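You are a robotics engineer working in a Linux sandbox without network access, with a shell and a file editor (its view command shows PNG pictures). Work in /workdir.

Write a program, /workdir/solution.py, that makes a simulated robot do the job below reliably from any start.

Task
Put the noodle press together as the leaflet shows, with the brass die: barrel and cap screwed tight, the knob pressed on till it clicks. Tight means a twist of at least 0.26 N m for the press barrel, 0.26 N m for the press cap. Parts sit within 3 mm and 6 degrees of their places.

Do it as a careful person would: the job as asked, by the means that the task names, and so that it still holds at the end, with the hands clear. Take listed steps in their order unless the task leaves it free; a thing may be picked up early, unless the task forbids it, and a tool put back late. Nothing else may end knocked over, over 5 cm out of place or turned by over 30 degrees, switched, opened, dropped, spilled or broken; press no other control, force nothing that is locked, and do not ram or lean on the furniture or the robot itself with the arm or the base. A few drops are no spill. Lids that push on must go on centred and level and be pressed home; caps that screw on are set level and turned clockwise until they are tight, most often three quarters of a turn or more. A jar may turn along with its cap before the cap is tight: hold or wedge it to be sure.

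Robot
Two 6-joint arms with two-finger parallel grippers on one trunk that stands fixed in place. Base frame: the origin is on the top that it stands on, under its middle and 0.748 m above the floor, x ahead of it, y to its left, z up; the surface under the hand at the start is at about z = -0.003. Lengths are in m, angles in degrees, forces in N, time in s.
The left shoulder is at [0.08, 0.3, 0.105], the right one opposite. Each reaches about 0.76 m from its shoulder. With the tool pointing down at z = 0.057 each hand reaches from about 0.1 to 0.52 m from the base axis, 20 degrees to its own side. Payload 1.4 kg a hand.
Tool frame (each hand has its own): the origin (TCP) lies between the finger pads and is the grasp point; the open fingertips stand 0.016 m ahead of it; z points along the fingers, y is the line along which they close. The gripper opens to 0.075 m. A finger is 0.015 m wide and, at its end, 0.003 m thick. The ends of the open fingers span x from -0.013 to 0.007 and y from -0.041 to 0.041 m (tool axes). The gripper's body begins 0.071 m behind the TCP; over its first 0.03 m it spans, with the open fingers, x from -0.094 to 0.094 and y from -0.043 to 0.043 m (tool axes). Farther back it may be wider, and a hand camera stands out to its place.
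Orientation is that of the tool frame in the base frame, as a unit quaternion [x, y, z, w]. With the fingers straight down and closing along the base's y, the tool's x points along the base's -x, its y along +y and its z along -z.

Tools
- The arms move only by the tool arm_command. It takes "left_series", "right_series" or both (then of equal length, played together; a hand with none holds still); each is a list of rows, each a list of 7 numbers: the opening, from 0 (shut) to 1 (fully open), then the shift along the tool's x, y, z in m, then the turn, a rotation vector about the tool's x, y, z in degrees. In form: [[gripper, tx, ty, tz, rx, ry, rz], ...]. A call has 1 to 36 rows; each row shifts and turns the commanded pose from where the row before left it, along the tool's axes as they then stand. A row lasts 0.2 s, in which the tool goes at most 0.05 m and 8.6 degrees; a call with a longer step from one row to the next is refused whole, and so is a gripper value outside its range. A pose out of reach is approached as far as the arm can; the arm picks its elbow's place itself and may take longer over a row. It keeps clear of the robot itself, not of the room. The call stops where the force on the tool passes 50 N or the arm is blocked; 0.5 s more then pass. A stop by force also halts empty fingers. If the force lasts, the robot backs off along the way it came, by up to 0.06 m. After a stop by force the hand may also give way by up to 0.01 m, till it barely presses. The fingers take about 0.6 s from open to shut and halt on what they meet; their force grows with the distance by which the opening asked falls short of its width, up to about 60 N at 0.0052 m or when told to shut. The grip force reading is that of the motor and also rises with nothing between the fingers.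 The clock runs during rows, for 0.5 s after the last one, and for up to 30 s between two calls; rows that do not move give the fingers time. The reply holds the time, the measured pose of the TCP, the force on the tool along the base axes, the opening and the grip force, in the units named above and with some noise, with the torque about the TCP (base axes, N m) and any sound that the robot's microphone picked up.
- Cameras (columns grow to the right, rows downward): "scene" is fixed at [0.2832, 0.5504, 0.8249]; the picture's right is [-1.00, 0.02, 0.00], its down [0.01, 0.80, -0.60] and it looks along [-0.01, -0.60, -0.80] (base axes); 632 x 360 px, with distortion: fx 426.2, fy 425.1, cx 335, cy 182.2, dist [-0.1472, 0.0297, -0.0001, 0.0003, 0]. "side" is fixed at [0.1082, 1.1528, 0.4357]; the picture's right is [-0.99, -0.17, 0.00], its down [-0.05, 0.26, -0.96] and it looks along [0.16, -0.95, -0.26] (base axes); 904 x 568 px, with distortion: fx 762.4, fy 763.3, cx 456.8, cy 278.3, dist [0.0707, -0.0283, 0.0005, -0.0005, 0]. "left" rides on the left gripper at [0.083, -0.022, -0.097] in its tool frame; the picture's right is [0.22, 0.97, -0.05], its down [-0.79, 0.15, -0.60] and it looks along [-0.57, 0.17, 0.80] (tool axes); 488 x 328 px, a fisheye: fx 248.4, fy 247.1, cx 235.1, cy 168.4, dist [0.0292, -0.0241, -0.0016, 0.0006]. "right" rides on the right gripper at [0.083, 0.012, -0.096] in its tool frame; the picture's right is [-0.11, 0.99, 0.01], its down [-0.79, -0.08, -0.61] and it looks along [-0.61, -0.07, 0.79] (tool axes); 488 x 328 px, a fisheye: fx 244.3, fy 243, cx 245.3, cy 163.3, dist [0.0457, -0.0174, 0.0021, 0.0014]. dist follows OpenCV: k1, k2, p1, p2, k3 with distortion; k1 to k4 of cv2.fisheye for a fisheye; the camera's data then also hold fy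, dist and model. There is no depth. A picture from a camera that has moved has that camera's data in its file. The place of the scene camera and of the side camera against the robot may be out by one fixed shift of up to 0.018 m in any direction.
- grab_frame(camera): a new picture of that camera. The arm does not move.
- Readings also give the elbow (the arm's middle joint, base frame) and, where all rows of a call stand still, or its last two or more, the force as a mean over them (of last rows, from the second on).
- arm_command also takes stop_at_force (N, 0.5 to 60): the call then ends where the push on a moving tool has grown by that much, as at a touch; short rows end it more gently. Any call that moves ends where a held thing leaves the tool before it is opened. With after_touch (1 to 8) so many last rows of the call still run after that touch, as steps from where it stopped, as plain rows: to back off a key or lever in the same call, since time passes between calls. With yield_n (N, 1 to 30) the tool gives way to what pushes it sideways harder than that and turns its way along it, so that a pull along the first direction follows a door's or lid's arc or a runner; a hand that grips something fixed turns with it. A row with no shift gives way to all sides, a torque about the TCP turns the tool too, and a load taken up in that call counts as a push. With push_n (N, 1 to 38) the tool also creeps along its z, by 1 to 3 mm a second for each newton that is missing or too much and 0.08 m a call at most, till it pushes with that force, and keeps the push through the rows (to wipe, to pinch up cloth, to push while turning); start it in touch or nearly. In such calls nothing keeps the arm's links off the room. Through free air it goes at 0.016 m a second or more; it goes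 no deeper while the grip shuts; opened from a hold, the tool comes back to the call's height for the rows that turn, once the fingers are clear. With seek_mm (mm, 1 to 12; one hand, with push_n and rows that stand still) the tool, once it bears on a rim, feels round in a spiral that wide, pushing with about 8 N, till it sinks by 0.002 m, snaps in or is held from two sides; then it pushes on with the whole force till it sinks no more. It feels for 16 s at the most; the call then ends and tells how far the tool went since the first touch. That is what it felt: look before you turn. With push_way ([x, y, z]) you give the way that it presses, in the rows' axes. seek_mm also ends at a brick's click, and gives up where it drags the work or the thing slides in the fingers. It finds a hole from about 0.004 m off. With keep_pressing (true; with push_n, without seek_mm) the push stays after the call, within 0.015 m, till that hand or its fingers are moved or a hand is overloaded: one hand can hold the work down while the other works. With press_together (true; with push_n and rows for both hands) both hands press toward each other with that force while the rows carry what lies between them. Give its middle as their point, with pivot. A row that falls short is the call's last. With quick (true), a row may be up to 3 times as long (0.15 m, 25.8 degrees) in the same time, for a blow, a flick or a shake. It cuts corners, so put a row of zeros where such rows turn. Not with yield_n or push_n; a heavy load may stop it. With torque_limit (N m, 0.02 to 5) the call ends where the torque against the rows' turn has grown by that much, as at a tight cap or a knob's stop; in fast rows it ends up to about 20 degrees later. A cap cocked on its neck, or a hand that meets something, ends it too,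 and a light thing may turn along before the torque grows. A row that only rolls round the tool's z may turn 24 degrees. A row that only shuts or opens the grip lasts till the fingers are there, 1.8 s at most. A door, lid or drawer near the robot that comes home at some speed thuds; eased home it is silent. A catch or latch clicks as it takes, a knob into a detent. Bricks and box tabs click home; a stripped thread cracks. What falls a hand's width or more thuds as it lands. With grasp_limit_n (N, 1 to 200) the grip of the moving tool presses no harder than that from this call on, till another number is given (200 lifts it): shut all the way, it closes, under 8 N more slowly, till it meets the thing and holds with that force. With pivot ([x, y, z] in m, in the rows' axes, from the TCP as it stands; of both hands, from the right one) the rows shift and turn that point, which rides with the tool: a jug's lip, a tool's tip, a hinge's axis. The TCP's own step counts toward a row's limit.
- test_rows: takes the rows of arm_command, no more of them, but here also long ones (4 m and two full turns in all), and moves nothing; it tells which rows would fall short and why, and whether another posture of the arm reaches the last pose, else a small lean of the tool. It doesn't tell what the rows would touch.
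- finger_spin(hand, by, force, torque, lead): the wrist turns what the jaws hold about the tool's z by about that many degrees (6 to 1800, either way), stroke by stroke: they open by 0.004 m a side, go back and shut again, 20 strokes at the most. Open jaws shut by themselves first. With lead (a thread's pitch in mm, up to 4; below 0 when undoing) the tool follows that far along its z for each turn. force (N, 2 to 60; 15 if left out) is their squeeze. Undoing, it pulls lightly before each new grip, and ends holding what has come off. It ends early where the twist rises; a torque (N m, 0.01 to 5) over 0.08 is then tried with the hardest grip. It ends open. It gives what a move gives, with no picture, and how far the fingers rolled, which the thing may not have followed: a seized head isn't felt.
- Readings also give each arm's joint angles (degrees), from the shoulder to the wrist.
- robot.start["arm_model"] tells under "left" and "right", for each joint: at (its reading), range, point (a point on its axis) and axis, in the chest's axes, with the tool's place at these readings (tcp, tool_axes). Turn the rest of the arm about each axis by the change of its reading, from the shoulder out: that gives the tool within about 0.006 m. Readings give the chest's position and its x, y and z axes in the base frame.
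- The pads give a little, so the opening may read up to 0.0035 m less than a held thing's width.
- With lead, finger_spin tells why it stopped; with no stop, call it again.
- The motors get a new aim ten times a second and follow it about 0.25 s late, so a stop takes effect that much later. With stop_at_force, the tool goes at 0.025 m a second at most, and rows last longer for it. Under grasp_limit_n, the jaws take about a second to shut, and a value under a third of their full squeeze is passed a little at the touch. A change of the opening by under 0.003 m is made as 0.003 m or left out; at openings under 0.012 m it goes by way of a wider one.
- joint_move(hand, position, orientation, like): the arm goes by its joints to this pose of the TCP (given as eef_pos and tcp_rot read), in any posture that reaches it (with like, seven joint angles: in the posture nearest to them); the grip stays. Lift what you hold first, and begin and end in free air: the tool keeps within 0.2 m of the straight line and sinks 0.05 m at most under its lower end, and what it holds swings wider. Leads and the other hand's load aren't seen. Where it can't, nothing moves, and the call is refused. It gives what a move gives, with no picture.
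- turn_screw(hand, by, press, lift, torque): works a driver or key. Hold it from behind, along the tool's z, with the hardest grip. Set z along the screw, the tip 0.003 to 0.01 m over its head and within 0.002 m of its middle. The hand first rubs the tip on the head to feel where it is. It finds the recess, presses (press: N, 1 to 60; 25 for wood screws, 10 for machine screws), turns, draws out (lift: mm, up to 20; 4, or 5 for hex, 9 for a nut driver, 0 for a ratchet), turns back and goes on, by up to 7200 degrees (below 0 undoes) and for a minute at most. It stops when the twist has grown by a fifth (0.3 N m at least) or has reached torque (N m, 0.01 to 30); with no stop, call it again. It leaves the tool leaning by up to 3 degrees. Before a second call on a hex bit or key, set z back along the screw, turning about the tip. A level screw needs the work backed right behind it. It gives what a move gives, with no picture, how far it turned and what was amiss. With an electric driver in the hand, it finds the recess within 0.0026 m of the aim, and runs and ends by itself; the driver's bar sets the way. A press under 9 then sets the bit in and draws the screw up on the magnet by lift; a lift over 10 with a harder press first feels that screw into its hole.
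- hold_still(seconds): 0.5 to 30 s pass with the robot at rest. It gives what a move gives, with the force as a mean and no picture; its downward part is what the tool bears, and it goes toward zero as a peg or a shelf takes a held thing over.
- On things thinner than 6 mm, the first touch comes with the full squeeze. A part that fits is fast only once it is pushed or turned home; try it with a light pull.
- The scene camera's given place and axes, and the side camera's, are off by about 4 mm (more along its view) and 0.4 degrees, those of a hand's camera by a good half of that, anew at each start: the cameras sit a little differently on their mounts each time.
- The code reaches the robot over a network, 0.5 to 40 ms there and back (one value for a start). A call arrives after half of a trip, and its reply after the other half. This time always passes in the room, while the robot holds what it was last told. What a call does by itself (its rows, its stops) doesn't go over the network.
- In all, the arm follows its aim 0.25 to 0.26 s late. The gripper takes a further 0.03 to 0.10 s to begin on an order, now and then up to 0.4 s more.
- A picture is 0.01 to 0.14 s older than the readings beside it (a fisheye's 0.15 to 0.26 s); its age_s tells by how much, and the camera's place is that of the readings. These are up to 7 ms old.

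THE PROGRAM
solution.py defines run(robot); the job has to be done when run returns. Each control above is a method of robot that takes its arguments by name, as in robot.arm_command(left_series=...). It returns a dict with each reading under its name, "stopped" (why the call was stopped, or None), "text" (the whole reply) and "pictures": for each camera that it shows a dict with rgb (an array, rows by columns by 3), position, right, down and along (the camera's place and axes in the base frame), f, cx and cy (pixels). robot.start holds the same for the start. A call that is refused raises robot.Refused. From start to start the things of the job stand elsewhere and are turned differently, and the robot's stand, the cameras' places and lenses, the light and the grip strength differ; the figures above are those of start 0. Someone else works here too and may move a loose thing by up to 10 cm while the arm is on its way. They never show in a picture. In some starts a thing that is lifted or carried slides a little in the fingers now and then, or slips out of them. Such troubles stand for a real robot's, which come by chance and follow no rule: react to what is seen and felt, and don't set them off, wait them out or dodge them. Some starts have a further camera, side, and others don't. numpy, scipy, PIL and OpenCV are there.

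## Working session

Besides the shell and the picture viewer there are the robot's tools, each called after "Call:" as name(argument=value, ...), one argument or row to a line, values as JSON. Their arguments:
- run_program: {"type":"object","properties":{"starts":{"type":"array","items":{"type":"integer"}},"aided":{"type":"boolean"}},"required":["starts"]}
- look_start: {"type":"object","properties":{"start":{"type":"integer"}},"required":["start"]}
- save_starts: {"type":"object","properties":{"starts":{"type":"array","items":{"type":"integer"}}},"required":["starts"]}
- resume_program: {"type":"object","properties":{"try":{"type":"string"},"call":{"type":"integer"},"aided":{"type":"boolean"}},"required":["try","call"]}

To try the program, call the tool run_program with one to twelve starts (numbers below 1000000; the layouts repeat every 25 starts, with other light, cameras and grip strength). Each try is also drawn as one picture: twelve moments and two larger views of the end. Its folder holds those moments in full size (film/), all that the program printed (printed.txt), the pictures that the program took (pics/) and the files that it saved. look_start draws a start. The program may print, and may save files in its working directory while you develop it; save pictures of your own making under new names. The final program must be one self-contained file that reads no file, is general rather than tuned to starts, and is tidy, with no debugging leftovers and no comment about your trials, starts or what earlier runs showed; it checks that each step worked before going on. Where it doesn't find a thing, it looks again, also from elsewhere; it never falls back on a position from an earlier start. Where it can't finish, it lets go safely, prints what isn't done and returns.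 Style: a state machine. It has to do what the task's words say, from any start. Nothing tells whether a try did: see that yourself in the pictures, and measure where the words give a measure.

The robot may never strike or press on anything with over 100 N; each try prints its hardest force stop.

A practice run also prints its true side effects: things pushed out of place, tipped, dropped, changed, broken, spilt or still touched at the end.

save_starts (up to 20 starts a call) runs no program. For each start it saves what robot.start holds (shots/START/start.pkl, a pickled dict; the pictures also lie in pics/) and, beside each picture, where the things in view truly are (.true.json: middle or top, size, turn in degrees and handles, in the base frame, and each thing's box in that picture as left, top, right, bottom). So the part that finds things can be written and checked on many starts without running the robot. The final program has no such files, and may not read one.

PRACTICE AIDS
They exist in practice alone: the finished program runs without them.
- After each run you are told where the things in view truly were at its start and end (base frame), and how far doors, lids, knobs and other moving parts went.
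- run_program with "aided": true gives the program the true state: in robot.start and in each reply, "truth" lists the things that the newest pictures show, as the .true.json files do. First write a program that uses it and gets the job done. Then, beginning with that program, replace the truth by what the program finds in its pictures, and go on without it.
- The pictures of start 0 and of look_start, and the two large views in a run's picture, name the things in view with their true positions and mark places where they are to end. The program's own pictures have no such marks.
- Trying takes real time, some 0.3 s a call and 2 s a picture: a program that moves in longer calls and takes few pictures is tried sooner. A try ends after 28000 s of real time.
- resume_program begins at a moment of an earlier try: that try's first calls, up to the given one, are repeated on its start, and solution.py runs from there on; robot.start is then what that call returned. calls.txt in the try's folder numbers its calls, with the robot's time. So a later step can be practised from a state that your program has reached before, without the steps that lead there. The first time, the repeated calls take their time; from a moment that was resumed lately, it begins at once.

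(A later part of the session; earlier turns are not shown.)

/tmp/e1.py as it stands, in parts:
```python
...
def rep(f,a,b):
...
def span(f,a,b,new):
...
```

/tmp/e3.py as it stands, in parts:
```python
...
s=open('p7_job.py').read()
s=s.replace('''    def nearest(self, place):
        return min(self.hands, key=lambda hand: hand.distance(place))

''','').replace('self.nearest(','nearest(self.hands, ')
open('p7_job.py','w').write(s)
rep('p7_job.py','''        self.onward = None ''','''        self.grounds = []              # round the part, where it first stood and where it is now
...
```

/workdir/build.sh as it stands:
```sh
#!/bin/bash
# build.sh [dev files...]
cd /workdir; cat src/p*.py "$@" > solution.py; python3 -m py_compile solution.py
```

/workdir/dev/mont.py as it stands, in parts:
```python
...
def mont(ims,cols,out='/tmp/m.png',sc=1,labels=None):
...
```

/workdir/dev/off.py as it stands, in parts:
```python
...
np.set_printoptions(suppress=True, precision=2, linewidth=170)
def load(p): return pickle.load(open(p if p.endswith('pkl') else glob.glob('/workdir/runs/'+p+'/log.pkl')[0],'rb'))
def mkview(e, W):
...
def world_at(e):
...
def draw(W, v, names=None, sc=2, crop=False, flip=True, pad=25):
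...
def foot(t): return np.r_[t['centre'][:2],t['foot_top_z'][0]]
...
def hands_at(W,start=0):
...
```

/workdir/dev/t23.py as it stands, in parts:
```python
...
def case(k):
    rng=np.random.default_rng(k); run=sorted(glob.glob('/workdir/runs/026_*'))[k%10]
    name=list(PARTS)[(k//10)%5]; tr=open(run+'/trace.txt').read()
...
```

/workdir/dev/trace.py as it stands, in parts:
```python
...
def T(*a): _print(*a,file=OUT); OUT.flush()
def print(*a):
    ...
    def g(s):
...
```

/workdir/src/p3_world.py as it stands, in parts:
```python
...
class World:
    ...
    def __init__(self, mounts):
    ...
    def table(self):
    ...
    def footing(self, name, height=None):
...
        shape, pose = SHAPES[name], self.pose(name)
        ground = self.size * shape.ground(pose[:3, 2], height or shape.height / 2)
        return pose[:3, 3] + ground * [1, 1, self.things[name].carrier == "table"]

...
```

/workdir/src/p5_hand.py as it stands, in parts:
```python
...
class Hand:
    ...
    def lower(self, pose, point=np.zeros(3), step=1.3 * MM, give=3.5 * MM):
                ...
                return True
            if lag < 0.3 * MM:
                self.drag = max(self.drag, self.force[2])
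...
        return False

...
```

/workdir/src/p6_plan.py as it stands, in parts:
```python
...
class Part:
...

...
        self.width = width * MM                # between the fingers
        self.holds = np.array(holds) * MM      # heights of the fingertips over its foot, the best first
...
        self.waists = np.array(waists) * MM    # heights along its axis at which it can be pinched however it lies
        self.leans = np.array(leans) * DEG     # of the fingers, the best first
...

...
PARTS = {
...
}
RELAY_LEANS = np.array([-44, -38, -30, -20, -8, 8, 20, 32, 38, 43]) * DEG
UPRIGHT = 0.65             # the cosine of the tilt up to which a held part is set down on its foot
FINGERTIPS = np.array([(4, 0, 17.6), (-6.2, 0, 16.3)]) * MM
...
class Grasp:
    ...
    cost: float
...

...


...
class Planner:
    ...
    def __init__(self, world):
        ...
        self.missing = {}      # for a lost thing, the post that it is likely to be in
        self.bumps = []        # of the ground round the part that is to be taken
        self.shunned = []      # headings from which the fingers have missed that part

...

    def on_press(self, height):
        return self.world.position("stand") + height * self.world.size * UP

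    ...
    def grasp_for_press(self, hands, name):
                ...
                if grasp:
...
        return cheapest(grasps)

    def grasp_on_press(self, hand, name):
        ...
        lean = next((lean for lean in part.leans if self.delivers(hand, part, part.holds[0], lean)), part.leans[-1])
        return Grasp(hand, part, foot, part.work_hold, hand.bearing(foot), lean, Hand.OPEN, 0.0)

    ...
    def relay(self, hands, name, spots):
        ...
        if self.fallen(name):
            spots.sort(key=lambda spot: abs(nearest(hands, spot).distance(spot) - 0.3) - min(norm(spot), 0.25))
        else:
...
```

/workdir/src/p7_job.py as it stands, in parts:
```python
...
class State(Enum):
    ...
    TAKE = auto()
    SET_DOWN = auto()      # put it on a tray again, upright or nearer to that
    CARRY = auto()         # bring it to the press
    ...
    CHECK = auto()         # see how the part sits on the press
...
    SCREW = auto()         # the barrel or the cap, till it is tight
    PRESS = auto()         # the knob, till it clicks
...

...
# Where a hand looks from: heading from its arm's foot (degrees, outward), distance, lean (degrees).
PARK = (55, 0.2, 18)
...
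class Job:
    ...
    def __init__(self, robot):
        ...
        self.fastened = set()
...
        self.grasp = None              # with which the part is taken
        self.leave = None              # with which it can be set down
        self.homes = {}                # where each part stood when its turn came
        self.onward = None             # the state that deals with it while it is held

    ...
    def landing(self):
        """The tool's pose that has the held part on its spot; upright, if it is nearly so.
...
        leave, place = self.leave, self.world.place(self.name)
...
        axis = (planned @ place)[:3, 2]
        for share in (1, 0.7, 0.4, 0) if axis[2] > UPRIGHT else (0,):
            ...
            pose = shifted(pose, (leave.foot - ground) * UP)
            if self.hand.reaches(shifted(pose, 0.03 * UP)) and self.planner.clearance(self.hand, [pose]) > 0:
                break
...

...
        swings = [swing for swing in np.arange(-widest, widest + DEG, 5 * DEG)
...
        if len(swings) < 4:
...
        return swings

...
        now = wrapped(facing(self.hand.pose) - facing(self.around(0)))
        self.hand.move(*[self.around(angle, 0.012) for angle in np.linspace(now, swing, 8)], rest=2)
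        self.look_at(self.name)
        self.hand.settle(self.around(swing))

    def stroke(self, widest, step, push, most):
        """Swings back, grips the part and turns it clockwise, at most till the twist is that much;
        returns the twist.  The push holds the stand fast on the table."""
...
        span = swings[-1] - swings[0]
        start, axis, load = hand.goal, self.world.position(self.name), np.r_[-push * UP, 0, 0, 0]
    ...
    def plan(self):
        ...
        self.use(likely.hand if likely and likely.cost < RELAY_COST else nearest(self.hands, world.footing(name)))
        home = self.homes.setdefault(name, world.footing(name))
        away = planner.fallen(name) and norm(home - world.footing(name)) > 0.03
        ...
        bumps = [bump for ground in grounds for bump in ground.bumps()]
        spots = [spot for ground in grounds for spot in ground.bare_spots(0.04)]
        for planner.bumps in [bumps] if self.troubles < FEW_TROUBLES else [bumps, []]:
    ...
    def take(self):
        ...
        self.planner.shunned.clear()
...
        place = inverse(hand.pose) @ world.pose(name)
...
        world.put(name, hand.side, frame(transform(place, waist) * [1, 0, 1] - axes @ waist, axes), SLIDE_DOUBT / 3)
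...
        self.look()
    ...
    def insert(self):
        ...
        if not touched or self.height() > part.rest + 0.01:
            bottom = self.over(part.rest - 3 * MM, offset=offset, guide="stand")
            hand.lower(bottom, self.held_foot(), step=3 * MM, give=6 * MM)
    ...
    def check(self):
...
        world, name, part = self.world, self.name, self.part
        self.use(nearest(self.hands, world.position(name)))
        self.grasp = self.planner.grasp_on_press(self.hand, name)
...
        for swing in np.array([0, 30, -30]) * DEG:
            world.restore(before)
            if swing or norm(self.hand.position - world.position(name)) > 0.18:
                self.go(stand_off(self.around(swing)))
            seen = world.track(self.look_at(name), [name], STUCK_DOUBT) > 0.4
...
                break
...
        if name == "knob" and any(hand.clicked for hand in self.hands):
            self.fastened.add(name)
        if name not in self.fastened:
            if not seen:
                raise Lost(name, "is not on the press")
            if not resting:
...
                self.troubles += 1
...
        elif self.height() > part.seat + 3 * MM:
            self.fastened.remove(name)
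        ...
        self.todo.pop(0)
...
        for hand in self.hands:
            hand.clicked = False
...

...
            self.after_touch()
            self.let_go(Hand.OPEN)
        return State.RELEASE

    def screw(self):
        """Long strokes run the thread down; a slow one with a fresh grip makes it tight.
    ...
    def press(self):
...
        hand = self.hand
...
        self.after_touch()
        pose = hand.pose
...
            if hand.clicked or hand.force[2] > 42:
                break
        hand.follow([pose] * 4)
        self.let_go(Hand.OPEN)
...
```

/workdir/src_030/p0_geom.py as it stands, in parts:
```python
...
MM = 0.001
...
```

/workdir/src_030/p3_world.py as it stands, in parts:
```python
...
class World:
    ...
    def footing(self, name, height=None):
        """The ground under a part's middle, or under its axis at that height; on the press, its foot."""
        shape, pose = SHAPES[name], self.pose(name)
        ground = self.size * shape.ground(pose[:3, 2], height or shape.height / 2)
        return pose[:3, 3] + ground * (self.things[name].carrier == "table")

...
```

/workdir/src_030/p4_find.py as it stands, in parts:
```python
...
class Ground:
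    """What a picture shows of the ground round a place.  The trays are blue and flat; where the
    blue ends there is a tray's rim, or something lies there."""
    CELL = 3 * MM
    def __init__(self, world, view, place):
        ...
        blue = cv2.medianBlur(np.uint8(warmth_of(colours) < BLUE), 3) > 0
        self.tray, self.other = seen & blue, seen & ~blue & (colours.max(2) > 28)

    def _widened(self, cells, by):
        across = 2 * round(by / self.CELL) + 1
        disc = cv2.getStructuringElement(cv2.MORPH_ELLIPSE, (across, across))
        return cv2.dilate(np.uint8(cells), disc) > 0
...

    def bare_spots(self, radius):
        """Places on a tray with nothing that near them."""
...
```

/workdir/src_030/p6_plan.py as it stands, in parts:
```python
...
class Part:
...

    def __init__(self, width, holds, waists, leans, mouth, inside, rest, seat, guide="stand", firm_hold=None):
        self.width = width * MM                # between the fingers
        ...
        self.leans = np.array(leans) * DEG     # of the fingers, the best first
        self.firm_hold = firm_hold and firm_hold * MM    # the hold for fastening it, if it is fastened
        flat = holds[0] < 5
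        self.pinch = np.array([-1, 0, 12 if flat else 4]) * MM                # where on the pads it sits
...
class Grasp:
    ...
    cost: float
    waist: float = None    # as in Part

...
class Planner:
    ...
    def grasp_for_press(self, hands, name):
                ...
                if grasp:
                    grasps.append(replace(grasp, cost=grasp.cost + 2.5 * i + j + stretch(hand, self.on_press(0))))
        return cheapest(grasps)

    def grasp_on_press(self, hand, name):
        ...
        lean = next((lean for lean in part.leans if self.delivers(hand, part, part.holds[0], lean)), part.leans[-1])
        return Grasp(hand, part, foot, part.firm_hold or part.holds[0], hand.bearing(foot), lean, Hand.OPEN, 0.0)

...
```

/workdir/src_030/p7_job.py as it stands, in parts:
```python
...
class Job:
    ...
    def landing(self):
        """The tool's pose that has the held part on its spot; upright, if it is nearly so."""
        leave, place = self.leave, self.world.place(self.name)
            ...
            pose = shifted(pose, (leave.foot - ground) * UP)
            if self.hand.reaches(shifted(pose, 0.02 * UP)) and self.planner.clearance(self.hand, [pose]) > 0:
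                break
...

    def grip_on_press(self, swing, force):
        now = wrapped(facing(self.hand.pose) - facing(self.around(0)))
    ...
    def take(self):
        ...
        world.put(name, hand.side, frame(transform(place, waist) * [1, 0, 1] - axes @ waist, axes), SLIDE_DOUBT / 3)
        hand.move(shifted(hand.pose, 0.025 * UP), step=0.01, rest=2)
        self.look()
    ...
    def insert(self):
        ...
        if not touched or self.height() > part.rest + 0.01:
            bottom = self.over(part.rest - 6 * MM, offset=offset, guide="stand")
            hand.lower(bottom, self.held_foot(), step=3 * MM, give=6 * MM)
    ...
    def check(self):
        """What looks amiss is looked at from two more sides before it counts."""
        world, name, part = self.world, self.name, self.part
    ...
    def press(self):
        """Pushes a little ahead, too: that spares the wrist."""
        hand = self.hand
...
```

```bash
cd /workdir && cat > /tmp/e2.py <<'EOF'
exec(open('/tmp/e1.py').read())
f='p5_hand.py'
rep(f,'''            if lag < 0.3 * MM:
                self.drag = max(self.drag, self.force[2])
''','''            if lag < 0.3 * MM:
                self.drag = max(self.drag, self.force[2])
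            self.trim[2] -= 0.5 * min(lag + 0.8 * MM, 0)
''')
f='p6_plan.py'
rep(f,'def __init__(self, width, holds, waists, leans, mouth, inside, rest, seat, guide="stand", firm_hold=None):','def __init__(self, width, holds, work_hold, waists, leans, guide, mouth, inside, rest, seat):')
rep(f,'''        self.firm_hold = firm_hold and firm_hold * MM    # the hold for fastening it, if it is fastened
''','')
rep(f,'''        self.waists = np''','''        self.work_hold = work_hold * MM        # the same for working on it where it sits on the press
        self.waists = np''')
span(f,'    "die": Part(','}\nRELAY_LEANS','''    "die": Part(42.3, [1.5], 5, [3.7], [12, 18, 24, 30, 36, 41], "stand", 96.7, 98.5, 92, 92),
    "barrel": Part(46.9, [35, 60], 35, [49, 65], [20, 26, 32, 38, 44, 50], "stand", 99, 95, 92.3, 86.3),
    "piston": Part(9.1, [84, 70, 56], 88, [88, 65, 104, 40], [36, 42, 48, 54], "barrel", 180, 175, 100, 100),
    "cap": Part(55.4, [1.5], -2, [6.5], [26, 30, 34, 38, 41], "piston", 228.5, 210, 175.7, 169.7),
    "knob": Part(43.3, [13], 13, [26], [32, 36, 40, 44, 47], "piston", 228.5, 221, 216, 215),
''')
rep(f,"part.firm_hold or part.holds[0]","part.work_hold")
rep(f,'''                    grasps.append(replace(grasp, cost=grasp.cost + 2.5 * i + j + stretch(hand, self.on_press(0))))
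''','''                    cost = grasp.cost + 2.5 * i + j + stretch(hand, self.on_press(0))
                    grasps.append(replace(grasp, cost=cost, waist=hold + part.depth))
''')
rep(f,"    waist: float = None    # as in Part","    waist: float = 0.0     # as in Part")
f='p3_world.py'
rep(f,'''        """The ground under a part's middle, or under its axis at that height; on the press, its foot."""''','''        """The ground under a part's middle, or under its axis at that height; on the press, level with its foot."""''')
rep(f,'ground * (self.things[name].carrier == "table")','ground * [1, 1, self.things[name].carrier == "table"]')
f='p7_job.py'
rep(f,'''    SCREW = auto() ''','''    CENTRE = auto()        # a part that sits askew
    SCREW = auto() ''')
rep(f,'''# Where a hand looks from''','''FASTENINGS = {"barrel": State.SCREW, "cap": State.SCREW, "knob": State.PRESS}
# Where a hand looks from''')
rep(f,'''        self.troubles = 0
        self.grasp = None ''','''        self.troubles = 0              # with the part whose turn it is
        self.misfits = 0               # how often it has sat askew
        self.grasp = None ''')
rep(f,'''        """The tool's pose that has the held part on its spot; upright, if it is nearly so."""''','''        """The tool's pose that has the held part on its spot; upright, if it is nearly so.
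        As a last resort, that is right under the hand."""''')
rep(f,"planned = leave.pose(leave.foot)\n","planned = leave.pose(leave.foot) if self.troubles < MOST_TROUBLES + 2 else self.hand.pose\n")
rep(f,"self.hand.reaches(shifted(pose, 0.02 * UP)) and","self.hand.reaches(shifted(pose, 0.03 * UP)) and")
span(f,"    def grip_on_press(","        span = swings",'''    def swings(self, widest):
        """Those of up to widest either way that the hand reaches."""
        swings = [swing for swing in np.arange(-widest, widest + DEG, 5 * DEG)
                  if all(self.hand.reaches(self.around(swing, lift), 5 * DEG) for lift in (0, 0.016))]
        if len(swings) < 4:
            raise Trouble(f"the hand has no room to swing round the {self.name}")
        return swings

    def reach_round(self, swing):
        now = wrapped(facing(self.hand.pose) - facing(self.around(0)))
        self.hand.move(*[self.around(angle, 0.012) for angle in np.linspace(now, swing, 8)], rest=2)
        self.look_at(self.name)
        self.hand.settle(self.around(swing))

    def stroke(self, widest, step, push, most):
        """Swings back, grips the part and turns it clockwise, at most till the twist is that much;
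        returns the twist.  The push holds the stand fast on the table."""
        hand, swings = self.hand, self.swings(widest)
        self.reach_round(swings[-1])
        self.close(35 + push)
''')
rep(f,'''        place = inverse(hand.pose) @ world.pose(name)
        axes, waist = rotation([0, np.arctan2(place[0, 2], place[2, 2]), 0]), (grasp.waist or 0) * UP
''','''        depth = self.part.mouth - self.height() if name in world.carried_by("stand") else 0
        place = inverse(hand.pose) @ world.pose(name)
        axes, waist = rotation([0, np.arctan2(place[0, 2], place[2, 2]), 0]), grasp.waist * UP
''')
rep(f,"hand.move(shifted(hand.pose, 0.025 * UP), step=0.01, rest=2)","hand.move(shifted(hand.pose, max(0.025, depth + 0.01) * UP), step=0.01, rest=2)")
rep(f,"part.rest - 6 * MM","part.rest - 3 * MM")
span(f,'''        """What looks amiss''','''        elif self.height() > part.seat''','''        """Two of three looks from different sides decide."""
        world, name, part = self.world, self.name, self.part
        self.use(nearest(self.hands, world.position(name)))
        self.grasp = self.planner.grasp_on_press(self.hand, name)
        before, verdicts = world.saved(), []
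        for swing in np.array([0, 30, -30]) * DEG:
            world.restore(before)
            if swing or norm(self.hand.position - world.position(name)) > 0.18:
                self.go(stand_off(self.around(swing)))
            seen = world.track(self.look_at(name), [name], STUCK_DOUBT) > 0.4
            resting = seen and tilt_of(world.pose(name)) < 3.5 * DEG and self.height() < part.rest + 3 * MM
            if resting in verdicts:
                break
            verdicts.append(resting)
        if name == "knob" and any(hand.clicked for hand in self.hands):
            self.fastened.add(name)
        if name not in self.fastened:
            if not seen:
                raise Lost(name, "is not on the press")
            if not resting:
                print(f"CHECK: the {name} sits askew")
                self.troubles += 1
                self.misfits += 1
                return State.CENTRE if self.misfits % 3 and self.height() < part.rest + 0.01 else State.PLAN
            if name in FASTENINGS:
                return FASTENINGS[name]
''')
rep(f,"        self.troubles = 0\n        for hand","        self.troubles = self.misfits = 0\n        for hand")
rep(f,"    def screw(self):",'''    def centre(self):
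        """Light pinches from three sides let a part that has caught on a rim drop into its place."""
        self.world.put(self.name, "stand", frame(UP * self.part.rest), np.zeros(6))
        swings = self.swings(55 * DEG)
        for swing in (swings[-1], swings[0], np.mean(swings)):
            self.reach_round(swing)
            self.hand.grip(self.part.width * self.world.size - 3 * MM, 10)
            self.after_touch()
            self.let_go(Hand.OPEN)
        return State.RELEASE

    def screw(self):''')
span(f,'''        """Pushes a little ahead''','''        hand.follow([pose] * 4)''','''        """Follows the arm as it gives way, and pushes a little ahead, too: that spares the wrist."""
        hand = self.hand
        self.reach_round(0)
        self.close(60)
        self.after_touch()
        pose = hand.pose
        for force in range(8, 56, 3):
            sunk = np.clip(pose[2, 3] - hand.position[2], 0, 0.025)
            way = (0.06 + force / 300) * heading(facing(pose)) - UP
            hand.follow([shifted(pose, -sunk * UP)] * 2, load=np.r_[force * way, 0, 0, 0], rest=2)
            if hand.clicked or hand.force[2] > 42:
                break
''')
EOF
python3 /tmp/e2.py && ./build.sh dev/log.py dev/trace.py && grep -n "grip_on_press\|firm_hold" src/* dev/trace.py
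```

```text
(no output)
```

```bash
cd /workdir && cat > dev/askew.py <<'EOF'
RNG=None; DONE=set(); _rel=Job.release
def _rel2(s):
    global RNG
    if RNG is None: RNG=np.random.default_rng(int(abs(s.robot.start['left_eef_pos'][0])*1e4+abs(s.robot.start['pictures']['left']['f'])*1e3))
    n,h=s.name,s.hand
    if n not in DONE and n in('die','barrel','piston'):
        DONE.add(n); d=heading(RNG.uniform(0,7))[:2]
        if n=='piston': h.move(s.over(s.part.rest,offset=.018*d),step=.005,rest=2)
        else:
            off=d*(.0038 if n=='die' else .003)
            h.settle(s.over(s.part.mouth+.006,offset=off),s.held_foot()); h.lower(s.over(s.part.rest,offset=off),s.held_foot(),give=2*MM)
        T('   ASKEW',n,d)
    return _rel(s)
Job.release=_rel2
EOF
./build.sh dev/log.py dev/trace.py dev/askew.py
```

```text
(no output)
```

Call:
run_program(
  starts=[401,419,206,515,523],
  aided=true,
)

```text
start 401: the program ran to its end; ended at 1253 s after 1047 calls; force stops 0; side effects: none; picture: runs/032_start401/film.png
truly, at the start (base frame, m): press stand middle [0.278, 0.363, 0.044], turned -136.0 degrees; brass die middle [0.102, 0.607, 0.003], turned -102.0 degrees; press piston middle [0.34, 0.071, 0.065], turned -12.0 degrees; press barrel middle [0.23, 0.653, 0.046], turned -175.0 degrees; press cap middle [0.265, 0.075, 0.009], turned 155.0 degrees; wooden knob middle [0.182, 0.109, 0.018], turned -172.0 degrees; noodle press leaflet middle [0.511, 0.393, 0.127], turned -81.0 degrees; blue tray middle [0.267, 0.041, 0.001], turned -90.0 degrees
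truly, at the end (base frame, m): press stand middle [0.27, 0.37, 0.044], turned -146.0 degrees; brass die middle [0.269, 0.37, 0.093], turned -179.0 degrees; press piston middle [0.27, 0.37, 0.163], turned 38.0 degrees; press barrel middle [0.27, 0.37, 0.131], turned 56.0 degrees; press cap middle [0.27, 0.37, 0.179], turned 130.0 degrees; wooden knob middle [0.27, 0.37, 0.234], turned 9.0 degrees; blue tray middle [0.171, 0.678, 0.001], turned -84.0 degrees; star die middle [0.097, 0.711, 0.003], turned -174.0 degrees; noodle press leaflet middle [0.511, 0.393, 0.127], turned -81.0 degrees
CHECK: the die sits askew
CHECK: the barrel sits askew
TAKE: the knob is not where it was
The press is together.

start 419: the program ran to its end; ended at 465 s after 287 calls; force stops 0; side effects: none; picture: runs/032_start419/film.png
truly, at the start (base frame, m): press stand middle [0.471, 0.202, 0.041], turned -117.0 degrees; brass die middle [0.561, 0.458, 0.001], turned 36.0 degrees; press piston middle [0.325, -0.014, 0.06], turned -177.0 degrees; press barrel middle [0.666, 0.419, 0.043], turned 170.0 degrees; press cap middle [0.207, 0.039, 0.007], turned -109.0 degrees; wooden knob middle [0.16, -0.056, 0.016], turned -27.0 degrees; blue tray middle [0.257, -0.039, -0.001], turned -125.0 degrees; noodle press leaflet middle [0.66, 0.046, 0.126], turned -126.0 degrees; star die middle [0.596, 0.564, 0.001], turned 152.0 degrees
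truly, at the end (base frame, m): press stand middle [0.454, 0.205, 0.041], turned -119.0 degrees; brass die middle [0.454, 0.204, 0.088], turned 5.0 degrees; press piston middle [0.325, -0.014, 0.06], turned -177.0 degrees; press barrel middle [0.56, 0.306, 0.02], turned 124.0 degrees; press cap middle [0.207, 0.039, 0.007], turned -109.0 degrees; wooden knob middle [0.16, -0.056, 0.016], turned -27.0 degrees
CHECK: the die sits askew
CHECK: the stand is not where it was
CHECK: the barrel is not on the press
SEARCH: the barrel has strayed far and needs a closer look
PLAN: no hand gets at the barrel
PLAN: no hand gets at the barrel
PLAN: no hand gets at the barrel
PLAN: no hand gets at the barrel
PLAN: no hand gets at the barrel
PLAN: no hand gets at the barrel
PLAN: no hand gets at the barrel
PLAN: no hand gets at the barrel
PLAN: no hand gets at the barrel
PLAN: no hand gets at the barrel
PLAN: no hand gets at the barrel
PLAN: no hand gets at the barrel
PLAN: no hand gets at the barrel
Not done: barrel, piston, cap, knob.

start 206: the program ran to its end; ended at 665 s after 306 calls; force stops 0; side effects: none; picture: runs/032_start206/film.png
truly, at the start (base frame, m): press stand middle [0.299, 0.289, 0.043], turned -167.0 degrees; brass die middle [0.152, 0.498, 0.005], turned -75.0 degrees; press piston middle [0.338, 0.071, 0.063], turned -161.0 degrees; press barrel middle [0.261, 0.568, 0.046], turned -35.0 degrees; press cap middle [0.181, 0.106, 0.011], turned -89.0 degrees; wooden knob middle [0.25, 0.082, 0.019], turned 154.0 degrees; noodle press leaflet middle [0.525, 0.338, 0.13], turned -84.0 degrees; blue tray middle [0.26, 0.005, 0.003], turned -85.0 degrees; blue tray middle [0.219, 0.588, 0.003], turned -91.0 degrees; star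 die middle [0.149, 0.629, 0.005], turned 179.0 degrees
truly, at the end (base frame, m): press stand middle [0.299, 0.288, 0.043], turned -167.0 degrees; brass die middle [0.3, 0.288, 0.089], turned -178.0 degrees; press piston middle [0.338, 0.071, 0.063], turned -161.0 degrees; press barrel middle [0.29, 0.306, 0.027], turned 24.0 degrees; press cap middle [0.181, 0.106, 0.011], turned -89.0 degrees; wooden knob middle [0.25, 0.082, 0.019], turned 154.0 degrees; blue tray middle [0.219, 0.588, 0.003], turned -91.0 degrees; star die middle [0.149, 0.629, 0.005], turned 179.0 degrees; noodle press leaflet middle [0.525, 0.338, 0.13], turned -84.0 degrees
CARRY: the barrel has slipped out of the fingers
SEARCH: the barrel is nowhere to be seen
SEARCH: the barrel is nowhere to be seen
Not done: barrel, piston, cap, knob.

start 515: the program ran to its end; ended at 1190 s after 549 calls; force stops 0; side effects: none; picture: runs/032_start515/film.png
truly, at the start (base frame, m): press stand middle [0.304, 0.377, 0.037], turned -81.0 degrees; brass die middle [0.117, 0.608, -0.002], turned -108.0 degrees; press piston middle [0.342, 0.15, 0.057], turned -42.0 degrees; press barrel middle [0.253, 0.663, 0.039], turned -7.0 degrees; press cap middle [0.177, -0.008, 0.005], turned -7.0 degrees; wooden knob middle [0.182, 0.095, 0.013], turned 128.0 degrees; noodle press leaflet middle [0.554, 0.435, 0.123], turned -80.0 degrees; blue tray middle [0.292, 0.049, -0.003], turned -62.0 degrees
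truly, at the end (base frame, m): press stand middle [0.301, 0.376, 0.037], turned -81.0 degrees; brass die middle [0.302, 0.376, 0.083], turned -156.0 degrees; press piston middle [0.342, 0.15, 0.057], turned -42.0 degrees; press barrel middle [0.326, 0.421, 0.023], turned -66.0 degrees; press cap middle [0.177, -0.008, 0.005], turned -7.0 degrees; wooden knob middle [0.182, 0.095, 0.013], turned 128.0 degrees; blue tray middle [0.196, 0.687, -0.003], turned -85.0 degrees; star die middle [0.123, 0.721, -0.002], turned -175.0 degrees; noodle press leaflet middle [0.554, 0.435, 0.123], turned -80.0 degrees
CHECK: the die sits askew
CHECK: the barrel is not on the press
CHECK: the barrel is not on the press
SEARCH: the barrel has strayed far and needs a closer look
PLAN: no hand gets at the barrel
PLAN: no hand gets at the barrel
PLAN: the barrel is not where it was
SEARCH: the barrel has strayed far and needs a closer look
SEARCH: the barrel has strayed far and needs a closer look
Not done: barrel, piston, cap, knob.

start 523: the program ran to its end; ended at 1135 s after 944 calls; force stops 0; side effects: none; picture: runs/032_start523/film.png
truly, at the start (base frame, m): press stand middle [0.44, 0.25, 0.043], turned 130.0 degrees; brass die middle [0.357, 0.495, 0.003], turned 67.0 degrees; press piston middle [0.398, 0.002, 0.063], turned -84.0 degrees; press barrel middle [0.503, 0.477, 0.045], turned 77.0 degrees; press cap middle [0.324, 0.039, 0.009], turned 133.0 degrees; wooden knob middle [0.19, 0.021, 0.018], turned -36.0 degrees; star die middle [0.385, 0.593, 0.003], turned 166.0 degrees; blue tray middle [0.323, -0.074, 0.001], turned -96.0 degrees; blue tray middle [0.444, 0.538, 0.001], turned -104.0 degrees
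truly, at the end (base frame, m): press stand middle [0.441, 0.248, 0.043], turned 129.0 degrees; brass die middle [0.44, 0.249, 0.09], turned 19.0 degrees; press piston middle [0.44, 0.248, 0.158], turned -50.0 degrees; press barrel middle [0.441, 0.248, 0.127], turned 170.0 degrees; press cap middle [0.441, 0.248, 0.173], turned -16.0 degrees; wooden knob middle [0.44, 0.248, 0.227], turned 50.0 degrees; star die middle [0.385, 0.593, 0.003], turned 166.0 degrees; blue tray middle [0.444, 0.538, 0.001], turned -104.0 degrees
CHECK: the die sits askew
TAKE: the cap has slipped out of the fingers
The press is together.
```

```bash
cd /workdir; grep -v -E "gomiss|   \. " runs/032_start206/trace.txt | grep -B8 -A6 "has slipped" | cut -c1-190; for s in 419 515; do echo; grep -v -E "gomiss|   \. |settle" runs/032_start$s/trace.txt | sed -n '/ASKEW barrel/,$p' | cut -c1-180 | head -32; done;  sed -n '/== PRESS/,/== CHECK/p' runs/032_start401/trace.txt | cut -c1-130
```

```text
   settle [-1.7  2.5 -0.2  0.4  0.2  0.4] [ 0.1  1.8 -1.1  0.3 -0.4  0.1]
   pic28 barrel 0.95/1.0/98 0.95/1.0/99 [-0.2  0.1  0.2  0.   0.   0. ] at [268.7 562.6   6.1] ([0.261, 0.568], [0.001, 0.09], -35.0, 0) 
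   lower False [-31.1 292.1   4.2   0.   -0. ] miss [-0.4 -1.  -1.3  0.2  0.6 -0. ] [-1.1 -1.6  0.5]
   gap 45.3 size 0.953
   pic29 barrel 0.94/0.7/95 0.94/0.7/96 [0.1 0.4 0.8 0.1 0.1 0. ] at [268.1 562.1  27.8] ([0.26, 0.567], [0.021, 0.111], -35.0, 0) 
== CARRY ['barrel'] left call 123 t 162.8 
   STOP stopped in row 17 (left hand): the held thing left the tool; the commanded pose is now the measured one at [0.28 0.37 0.2 ]
   HEARD thud [-0.2  0.6  0.6]
!! CARRY: the barrel has slipped out of the fingers
== SEARCH ['barrel'] left call 129 t 174.8 
   find barrel False 3 last pic 32  ([0.29, 0.306, 0.027], 101)
   find barrel False 14 last pic 46  ([0.29, 0.306, 0.027], 101)
   find barrel False 14 last pic 60  ([0.29, 0.306, 0.027], 101)
   find barrel False 3 last pic 63  ([0.29, 0.306, 0.027], 101)
   find barrel False 3 last pic 66  ([0.29, 0.306, 0.027], 101)

   ASKEW barrel [-0.56 -0.83]
== RELEASE ['barrel'] left call 206 t 280.7 
== CHECK ['barrel'] left call 211 t 288.0 
   pic40 stand 0.34/0.3/29 0.34/0.3/32 [0. 0. 0. 0. 0. 0.] at [475.3 192.1  -4.2] ([0.454, 0.205], [-0.007, 0.088], -119.0, 0) FAILED
   pic40 stand 0.33/0.1/23 0.32/0.1/23 [0. 0. 0. 0. 0. 0.] at [475.3 192.1  -4.2] ([0.454, 0.205], [-0.007, 0.088], -119.0, 0) FAILED
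!! CHECK: the stand is not where it was
== SEARCH ['barrel'] left call 212 t 288.0 
   find stand True 3 last pic 43 (array([457.6, 196.2,  -4. ]), 0) ([0.454, 0.205, 0.041], 0)
== CHECK ['barrel'] left call 219 t 298.7 
   pic44 stand 0.64/0.7/80 0.64/0.7/80 [ 0.1  0.1 -0.2 -0.  -0.   0. ] at [457.6 196.3  -4.2] ([0.454, 0.205], [-0.007, 0.088], -119.0, 0) 
   pic44 barrel 0.25/1.0/29 0.47/0.6/40 [0. 0. 0. 0. 0. 0.] at [457.8 196.7  84.1] ([0.56, 0.306], [-0.023, 0.062], 124.0, 94) FAILED
   pic45 stand 0.68/0.7/85 0.68/0.7/85 [ 0.2 -0.2 -0.   0.   0.  -0. ] at [457.7 196.   -4. ] ([0.454, 0.205], [-0.007, 0.088], -119.0, 0) 
   pic45 barrel 0.25/1.0/27 0.38/0.8/35 [0. 0. 0. 0. 0. 0.] at [458.2 195.8  85.4] ([0.56, 0.306], [-0.023, 0.062], 124.0, 94) FAILED
!! CHECK: the barrel is not on the press
== SEARCH ['barrel'] left call 222 t 305.9 
   find barrel True 3 last pic 48 (array([571.6, 295. ,  -6.6]), 94) ([0.56, 0.306, 0.02], 94)
!! SEARCH: the barrel has strayed far and needs a closer look
== SEARCH ['barrel'] left call 228 t 314.5 
   find barrel True 3 last pic 51 (array([569.3, 294.2,  -5.4]), 94) ([0.56, 0.306, 0.02], 94)
== PLAN ['barrel'] left call 234 t 333.6 
   pic52 barrel 0.00/0.0/-inf [0. 0. 0. 0. 0. 0.] at [528.7 273.5  23.8] ([0.56, 0.306], [-0.023, 0.062], 124.0, 94) 
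   pic53 barrel 0.81/1.0/86 0.81/1.0/86 [-0.6 -0.1  0.3 -0.1 -0.1 -0.6] at [528.1 273.4  24. ] ([0.56, 0.306], [-0.023, 0.062], 124.0, 94) 
!! PLAN: no hand gets at the barrel
== PLAN ['barrel'] left call 238 t 348.7 
   pic54 barrel 0.00/0.0/-inf [0. 0. 0. 0. 0. 0.] at [528.1 273.4  24. ] ([0.56, 0.306], [-0.023, 0.062], 124.0, 94) 
   pic55 barrel 0.76/1.0/87 0.77/1.0/88 [ 0.6  1.2 -0.2  0.2  0.2  0.4] at [528.8 274.6  23.8] ([0.56, 0.306], [-0.023, 0.062], 124.0, 94) 
!! PLAN: no hand gets at the barrel
== PLAN ['barrel'] left call 242 t 357.1 
   pic56 barrel 0.00/0.0/-inf [0. 0. 0. 0. 0. 0.] at [528.8 274.6  23.8] ([0.56, 0.306], [-0.023, 0.062], 124.0, 94) 
   pic57 barrel 0.92/1.0/109 0.92/1.0/111 [-0.6 -2.   0.1  0.2 -0.   0.4] at [528.1 272.5  23.9] ([0.56, 0.306], [-0.023, 0.062], 124.0, 94) 
!! PLAN: no hand gets at the barrel
== PLAN ['barrel'] left call 246 t 367.1 

   ASKEW barrel [ 0.8 -0.6]
== RELEASE ['barrel'] left call 209 t 273.7 
== CHECK ['barrel'] left call 214 t 280.9 
   pic39 stand 0.57/0.6/67 0.57/0.7/67 [-3.4 -1.2 -0.3  0.  -0.  -0.2] at [290.5 378.7  -4.9] ([0.301, 0.376], [-0.009, 0.084], -81.0, 0) 
   pic39 barrel 0.21/1.0/21 0.36/0.8/30 [0. 0. 0. 0. 0. 0.] at [290.6 378.4  85.1] ([0.326, 0.421], [-0.018, 0.063], -66.0, 84) FAILED
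   pic40 stand 0.69/0.7/79 0.69/0.7/79 [-3.1 -1.8 -0.2  0.  -0.  -0.5] at [290.8 378.1  -4.9] ([0.301, 0.376], [-0.009, 0.084], -81.0, 0) 
   pic40 barrel 0.26/1.0/25 0.36/0.9/34 [0. 0. 0. 0. 0. 0.] at [289.9 378.5  81.6] ([0.326, 0.421], [-0.018, 0.063], -66.0, 84) FAILED
!! CHECK: the barrel is not on the press
== SEARCH ['barrel'] left call 217 t 283.9 
   find barrel False 3 last pic 43  ([0.326, 0.421, 0.023], 84)
   find barrel False 14 last pic 57  ([0.326, 0.421, 0.023], 84)
   find barrel False 14 last pic 71  ([0.326, 0.421, 0.023], 84)
   find barrel False 3 last pic 74  ([0.326, 0.421, 0.023], 84)
   find barrel False 3 last pic 77  ([0.326, 0.421, 0.023], 84)
   find barrel False 2 last pic 79  ([0.326, 0.421, 0.023], 84)
== CHECK ['barrel'] left call 297 t 493.2 
   pic80 stand 0.60/0.7/73 0.60/0.7/73 [-0.   0.2 -0.   0.  -0.   0.1] at [290.8 378.4  -5. ] ([0.301, 0.376], [-0.009, 0.084], -81.0, 0) 
   pic80 barrel 0.20/1.0/19 0.33/0.8/30 [0. 0. 0. 0. 0. 0.] at [290.5 378.7  83.7] ([0.326, 0.421], [-0.018, 0.063], -66.0, 84) FAILED
   pic81 stand 0.67/0.7/80 0.68/0.7/80 [ 0.  -0.2 -0.1  0.  -0.  -0. ] at [290.9 378.1  -5. ] ([0.301, 0.376], [-0.009, 0.084], -81.0, 0) 
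   pic81 barrel 0.24/1.0/23 0.26/1.0/26 [0. 0. 0. 0. 0. 0.] at [290.4 378.6  82.8] ([0.326, 0.421], [-0.018, 0.063], -66.0, 84) FAILED
!! CHECK: the barrel is not on the press
== SEARCH ['barrel'] left call 301 t 508.3 
   find barrel False 3 last pic 84  ([0.326, 0.421, 0.023], 84)
   find barrel False 14 last pic 98  ([0.326, 0.421, 0.023], 84)
   find barrel False 14 last pic 112  ([0.326, 0.421, 0.023], 84)
   find barrel False 3 last pic 115  ([0.326, 0.421, 0.023], 84)
   find barrel True 3 last pic 118 (array([ 145.2, -294.2,    9.4]), 90) ([0.326, 0.421, 0.023], 84)
!! SEARCH: the barrel has strayed far and needs a closer look
== SEARCH ['barrel'] left call 377 t 705.6 
   find barrel False 3 last pic 121  ([0.326, 0.421, 0.023], 84)
   find barrel False 14 last pic 135  ([0.326, 0.421, 0.023], 84)
   find barrel False 14 last pic 149  ([0.326, 0.421, 0.023], 84)
== PRESS ['knob'] left call 1021 t 1218.3 
   pic110 stand 0.85/0.2/110 0.84/0.2/112 [-1.2 -0.4  0.3 -0.   0.  -1.2] at [273.6 366.9  -0.7] ([0.27, 0.37], [-0.005, 0.094], -
   settle [ 1.1  2.1 -0.2  0.3 -0.1  1. ] [ 4.5  0.8 -2.5  0.5 -1.3  0.6]
   gap 44.1 size 1.017
        . [  0.5  -0.  215.6   0.3   0.2] [-0.4  0.9  8.7] [-0.07  0.08 -0.05] lag -0.8
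        . [  0.5  -0.  215.6   0.3   0.2] [-1.3  0.3 11.6] [-0.02  0.1  -0.02] lag -0.7
        . [  0.5  -0.  215.6   0.3   0.2] [-1.4  1.8 13.5] [-0.07  0.06 -0.04] lag -1.1
        . [  0.5  -0.  215.6   0.3   0.2] [-1.6 -0.6 13.2] [-0.02  0.02  0.01] lag -1.2
        . [  0.5  -0.  215.6   0.3   0.2] [-0.8 -1.  18.5] [-0.03  0.09  0.02] lag -0.6
        . [  0.5  -0.  215.6   0.3   0.2] [-0.8 -1.1 20.8] [0.01 0.   0.01] lag -1.6
        . [  0.5  -0.  215.6   0.3   0.2] [-3.9 -1.5 21.5] [-0.05  0.12  0.01] lag -1.8
   HEARD snap [-3.9 -1.5 21.5]
== CHECK ['knob'] left call 1043 t 1246.7 
```

```bash
cd /workdir; grep -c "" runs/0[0-3]*/printed.txt | wc -l; grep "slipped out" runs/*/printed.txt | cut -c6-; for f in $(grep -l "left the tool" runs/*/trace.txt); do echo $f $(grep -o "left the tool.*" $f | grep -o "at \[.*") $(grep -m1 "find stand" $f | grep -o "array(\[.*\])," ); done
```

```text
126
015_start6/printed.txt:TAKE: the die has slipped out of the fingers
015_start6/printed.txt:CARRY: the cap has slipped out of the fingers
016_start15/printed.txt:CARRY: the cap has slipped out of the fingers
016_start16/printed.txt:CARRY: the cap has slipped out of the fingers
016_start8/printed.txt:CARRY: the piston has slipped out of the fingers
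016_start9/printed.txt:CARRY: the die has slipped out of the fingers
017_start16/printed.txt:TAKE: the die has slipped out of the fingers
017_start8/printed.txt:CARRY: the die has slipped out of the fingers
020_start17/printed.txt:TAKE: the cap has slipped out of the fingers
020_start17/printed.txt:CARRY: the cap has slipped out of the fingers
020_start20/printed.txt:CARRY: the piston has slipped out of the fingers
023_start1/printed.txt:CARRY: the cap has slipped out of the fingers
026_start206/printed.txt:CARRY: the die has slipped out of the fingers
026_start207/printed.txt:TAKE: the die has slipped out of the fingers
026_start220/printed.txt:CARRY: the barrel has slipped out of the fingers
028_start13/printed.txt:TAKE: the cap has slipped out of the fingers
029_start312/printed.txt:TAKE: the barrel has slipped out of the fingers
029_start321/printed.txt:CARRY: the piston has slipped out of the fingers
030_start3/printed.txt:SET_DOWN: the piston has slipped out of the fingers
030_start6/printed.txt:CARRY: the die has slipped out of the fingers
030_start6/printed.txt:SET_DOWN: the cap has slipped out of the fingers
031_start206/printed.txt:CARRY: the die has slipped out of the fingers
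031_start312/printed.txt:CARRY: the die has slipped out of the fingers
031_start312/printed.txt:TAKE: the knob has slipped out of the fingers
031_start408/printed.txt:CARRY: the barrel has slipped out of the fingers
032_start206/printed.txt:CARRY: the barrel has slipped out of the fingers
032_start523/printed.txt:TAKE: the cap has slipped out of the fingers
runs/015_start6/trace.txt at [0.16 0.49 0.05] at [0.17 0.11 0.14]
runs/016_start16/trace.txt at [ 0.2 -0.2 0.16]
runs/016_start8/trace.txt at [ 0.33 -0.05 0.2 ]
runs/016_start9/trace.txt at [0.38 0.47 0.13]
runs/017_start16/trace.txt at [0.3 0.34 0.05]
runs/017_start8/trace.txt at [0.34 0.52 0.16]
runs/020_start17/trace.txt at [ 0.26 -0.21 0.05] at [ 0.26 -0.2 0.14]
runs/020_start20/trace.txt at [ 0.34 -0.05 0.2 ]
runs/023_start1/trace.txt at [0.26 0.08 0.11]
runs/026_start206/trace.txt at [0.22 0.29 0.13]
runs/026_start207/trace.txt at [0.27 0.36 0.05]
runs/026_start220/trace.txt at [0.61 0.38 0.19]
runs/028_start13/trace.txt at [ 0.33 -0.11 0.04]
runs/030_start3/trace.txt at [ 0.36 -0.26 0.12] array([363.3, 54.4, 3. ]),
runs/030_start6/trace.txt at [0.16 0.5 0.15] at [ 0.25 -0.05 0.15] array([303.6, 285.1, 0.9]),
runs/031_start206/trace.txt at [0.18 0.48 0.16] array([302.8, 285.3, 1.1]),
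runs/031_start312/trace.txt at [0.41 0.53 0.17] at [ 0.24 -0.03 0.06] array([466.5, 213.9, -0.5]),
runs/031_start408/trace.txt at [0.44 0.56 0.15] array([361.4, 283.2, -0.7]),
runs/032_start206/trace.txt at [0.28 0.37 0.2 ] array([301.8, 285.9, 1.5]),
runs/032_start523/trace.txt at [0.33 0.04 0.04] array([446.1, 246.8, 1.3]),
```

```bash
cd /workdir; cat > dev/q.py <<'EOF'
from off import *
L=load('032_start419'); e=L[53]; W=world_at(e); H=hands_at(W,419); P=Planner(W)
home=np.array([.677,.405,0]); f=W.footing('barrel')
vs=[mkview(L[i],W) for i in (52,53)]
G=[Ground(W,v,p) for v,p in zip(vs,(home,f))]
sp=[g.bare_spots(.04) for g in G]; print([len(s) for s in sp],[min(map(H[0].distance,s),default=0) for s in sp])
P.bumps=[b for g in G for b in g.bumps()]
t=P._takes(H,'barrel'); print(len(t),[(round(wrapped(a.toward-a.hand.bearing(a.foot))/DEG),round(a.lean/DEG),round(a.cost,1),round(b/DEG)) for a,b in t[:10]])
mont([draw(W,v) for v in vs],2)
EOF
cd dev; python3 q.py
```

```text
[1541, 110] [np.float64(0.6006912851040874), np.float64(0.5321140559690946)]
1 [(-3, 20, np.float64(10.6), 94)]
```

View /tmp/m.png

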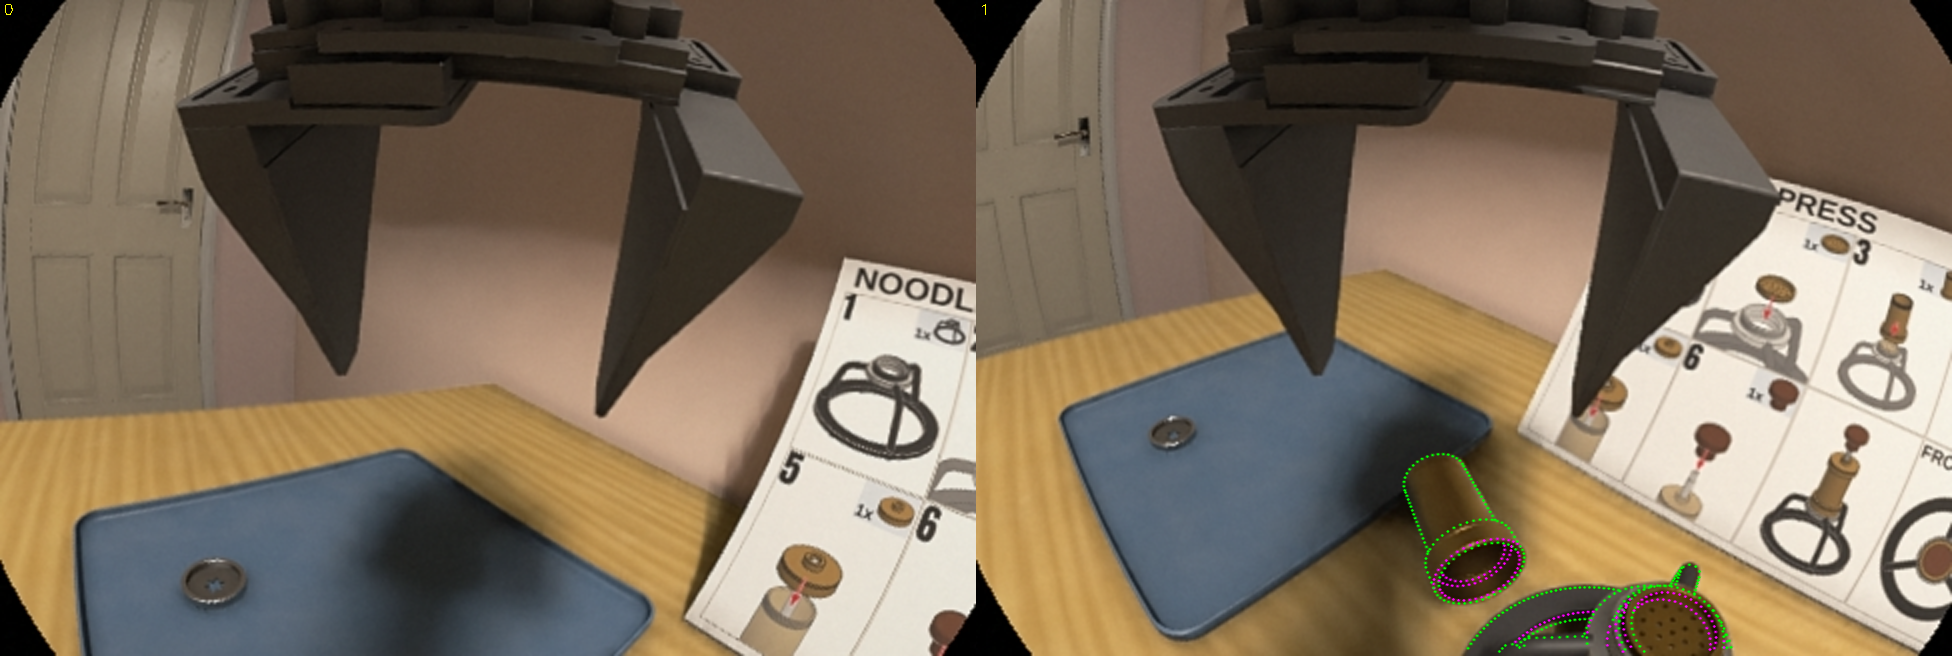

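```bash
cd /workdir && cat > /tmp/e2.py <<'EOF'
exec(open('/tmp/e1.py').read())
f='p4_find.py'
rep(f,'''    blue ends there is a tray's rim, or something lies there."""''','''    blue ends there is a tray's rim, or something lies there.  Most of the rest is bare table."""''')
rep(f,'''(colours.max(2) > 28)
''','''(colours.max(2) > 28)
        tones = np.log1p(colours)
        usual = np.median(tones[self.other], axis=0) if self.other.any() else 0
        self.table = self.other & (np.abs(tones - usual).max(2) < 0.3)
''')
span(f,"    def bare_spots(",None,'''    def _bare(self, cells, floor):
        taken = self._widened(np.pad(~cells, 1, constant_values=True), 0.04)[1:-1, 1:-1]
        return list(self.points[~taken] + (floor - 9 * MM) * UP)

    def bare_spots(self, anywhere):
        """Places with room for a part: on a tray, and if it may go anywhere, on the table."""
        return self._bare(self.tray, TRAY_FLOOR) + (self._bare(self.table, 0) if anywhere else [])


''')
f='p6_plan.py'
rep(f,"    def on_press(self, height):",'''    def handy_place(self, hand, name):
        """Where a wrist turns freely: toward a part, but clear of the press."""
        ways = hand.bearing(self.world.footing(name)) + np.array([0, 20, -20, 40, -40, 60, -60]) * DEG
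        places = [hand.arm.foot + HANDY_REACH * heading(way) for way in ways]
        return max(places, key=lambda place: min(norm(place - self.on_press(0)), 0.2))

    def on_press(self, height):''')
rep(f,"distance(spot) - 0.3) - min","distance(spot) - HANDY_REACH) - min")
rep(f,"UPRIGHT = 0.65 ","HANDY_REACH = 0.3\nUPRIGHT = 0.65 ")
f='p7_job.py'
rep(f,"        self.homes = {}                # where each part stood when its turn came\n","")
span(f,"        home = self.homes","        bumps = [",'''        awkward = planner.fallen(name) or self.troubles >= FEW_TROUBLES
        places = [planner.handy_place(self.hand, name)] if awkward else []
        grounds = [self.ground_at(place) for place in places + [world.footing(name)]]
''')
rep(f,"ground.bare_spots(0.04)","ground.bare_spots(awkward)")
rep(f,"# put it on a tray again, upright or nearer to that","# put it down again, upright or nearer to that")
EOF
python3 /tmp/e2.py && ./build.sh && cat > dev/q.py <<'EOF'
from off import *
ims=[]
for r in sorted(glob.glob('/workdir/runs/031_*'))+sorted(glob.glob('/workdir/runs/026_*'))[:6]:
    L=load(r+'/log.pkl'); W=world_at(L[16]); v=mkview(L[0],W); G=Ground(W,v,np.array([.36,.3,0]))
    pix=v.project(transform(inverse(W.camera(v)),G.points)); im=np.asarray(v.picture['rgb'],np.uint8)[v.index(pix)]
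    m=im.copy(); m[~G.table&~G.tray]=0
    for s in G.bare_spots(True):
        j,i=np.round((s[:2]-G.points[0,0,:2])/G.CELL).astype(int); m[i,j]=(0,255,0)
    ims.append(cv2.resize(np.hstack([im,m]),None,fx=2,fy=2,interpolation=0))
mont(ims,4)
EOF
cd dev; python3 q.py
```

```text
(no output)
```

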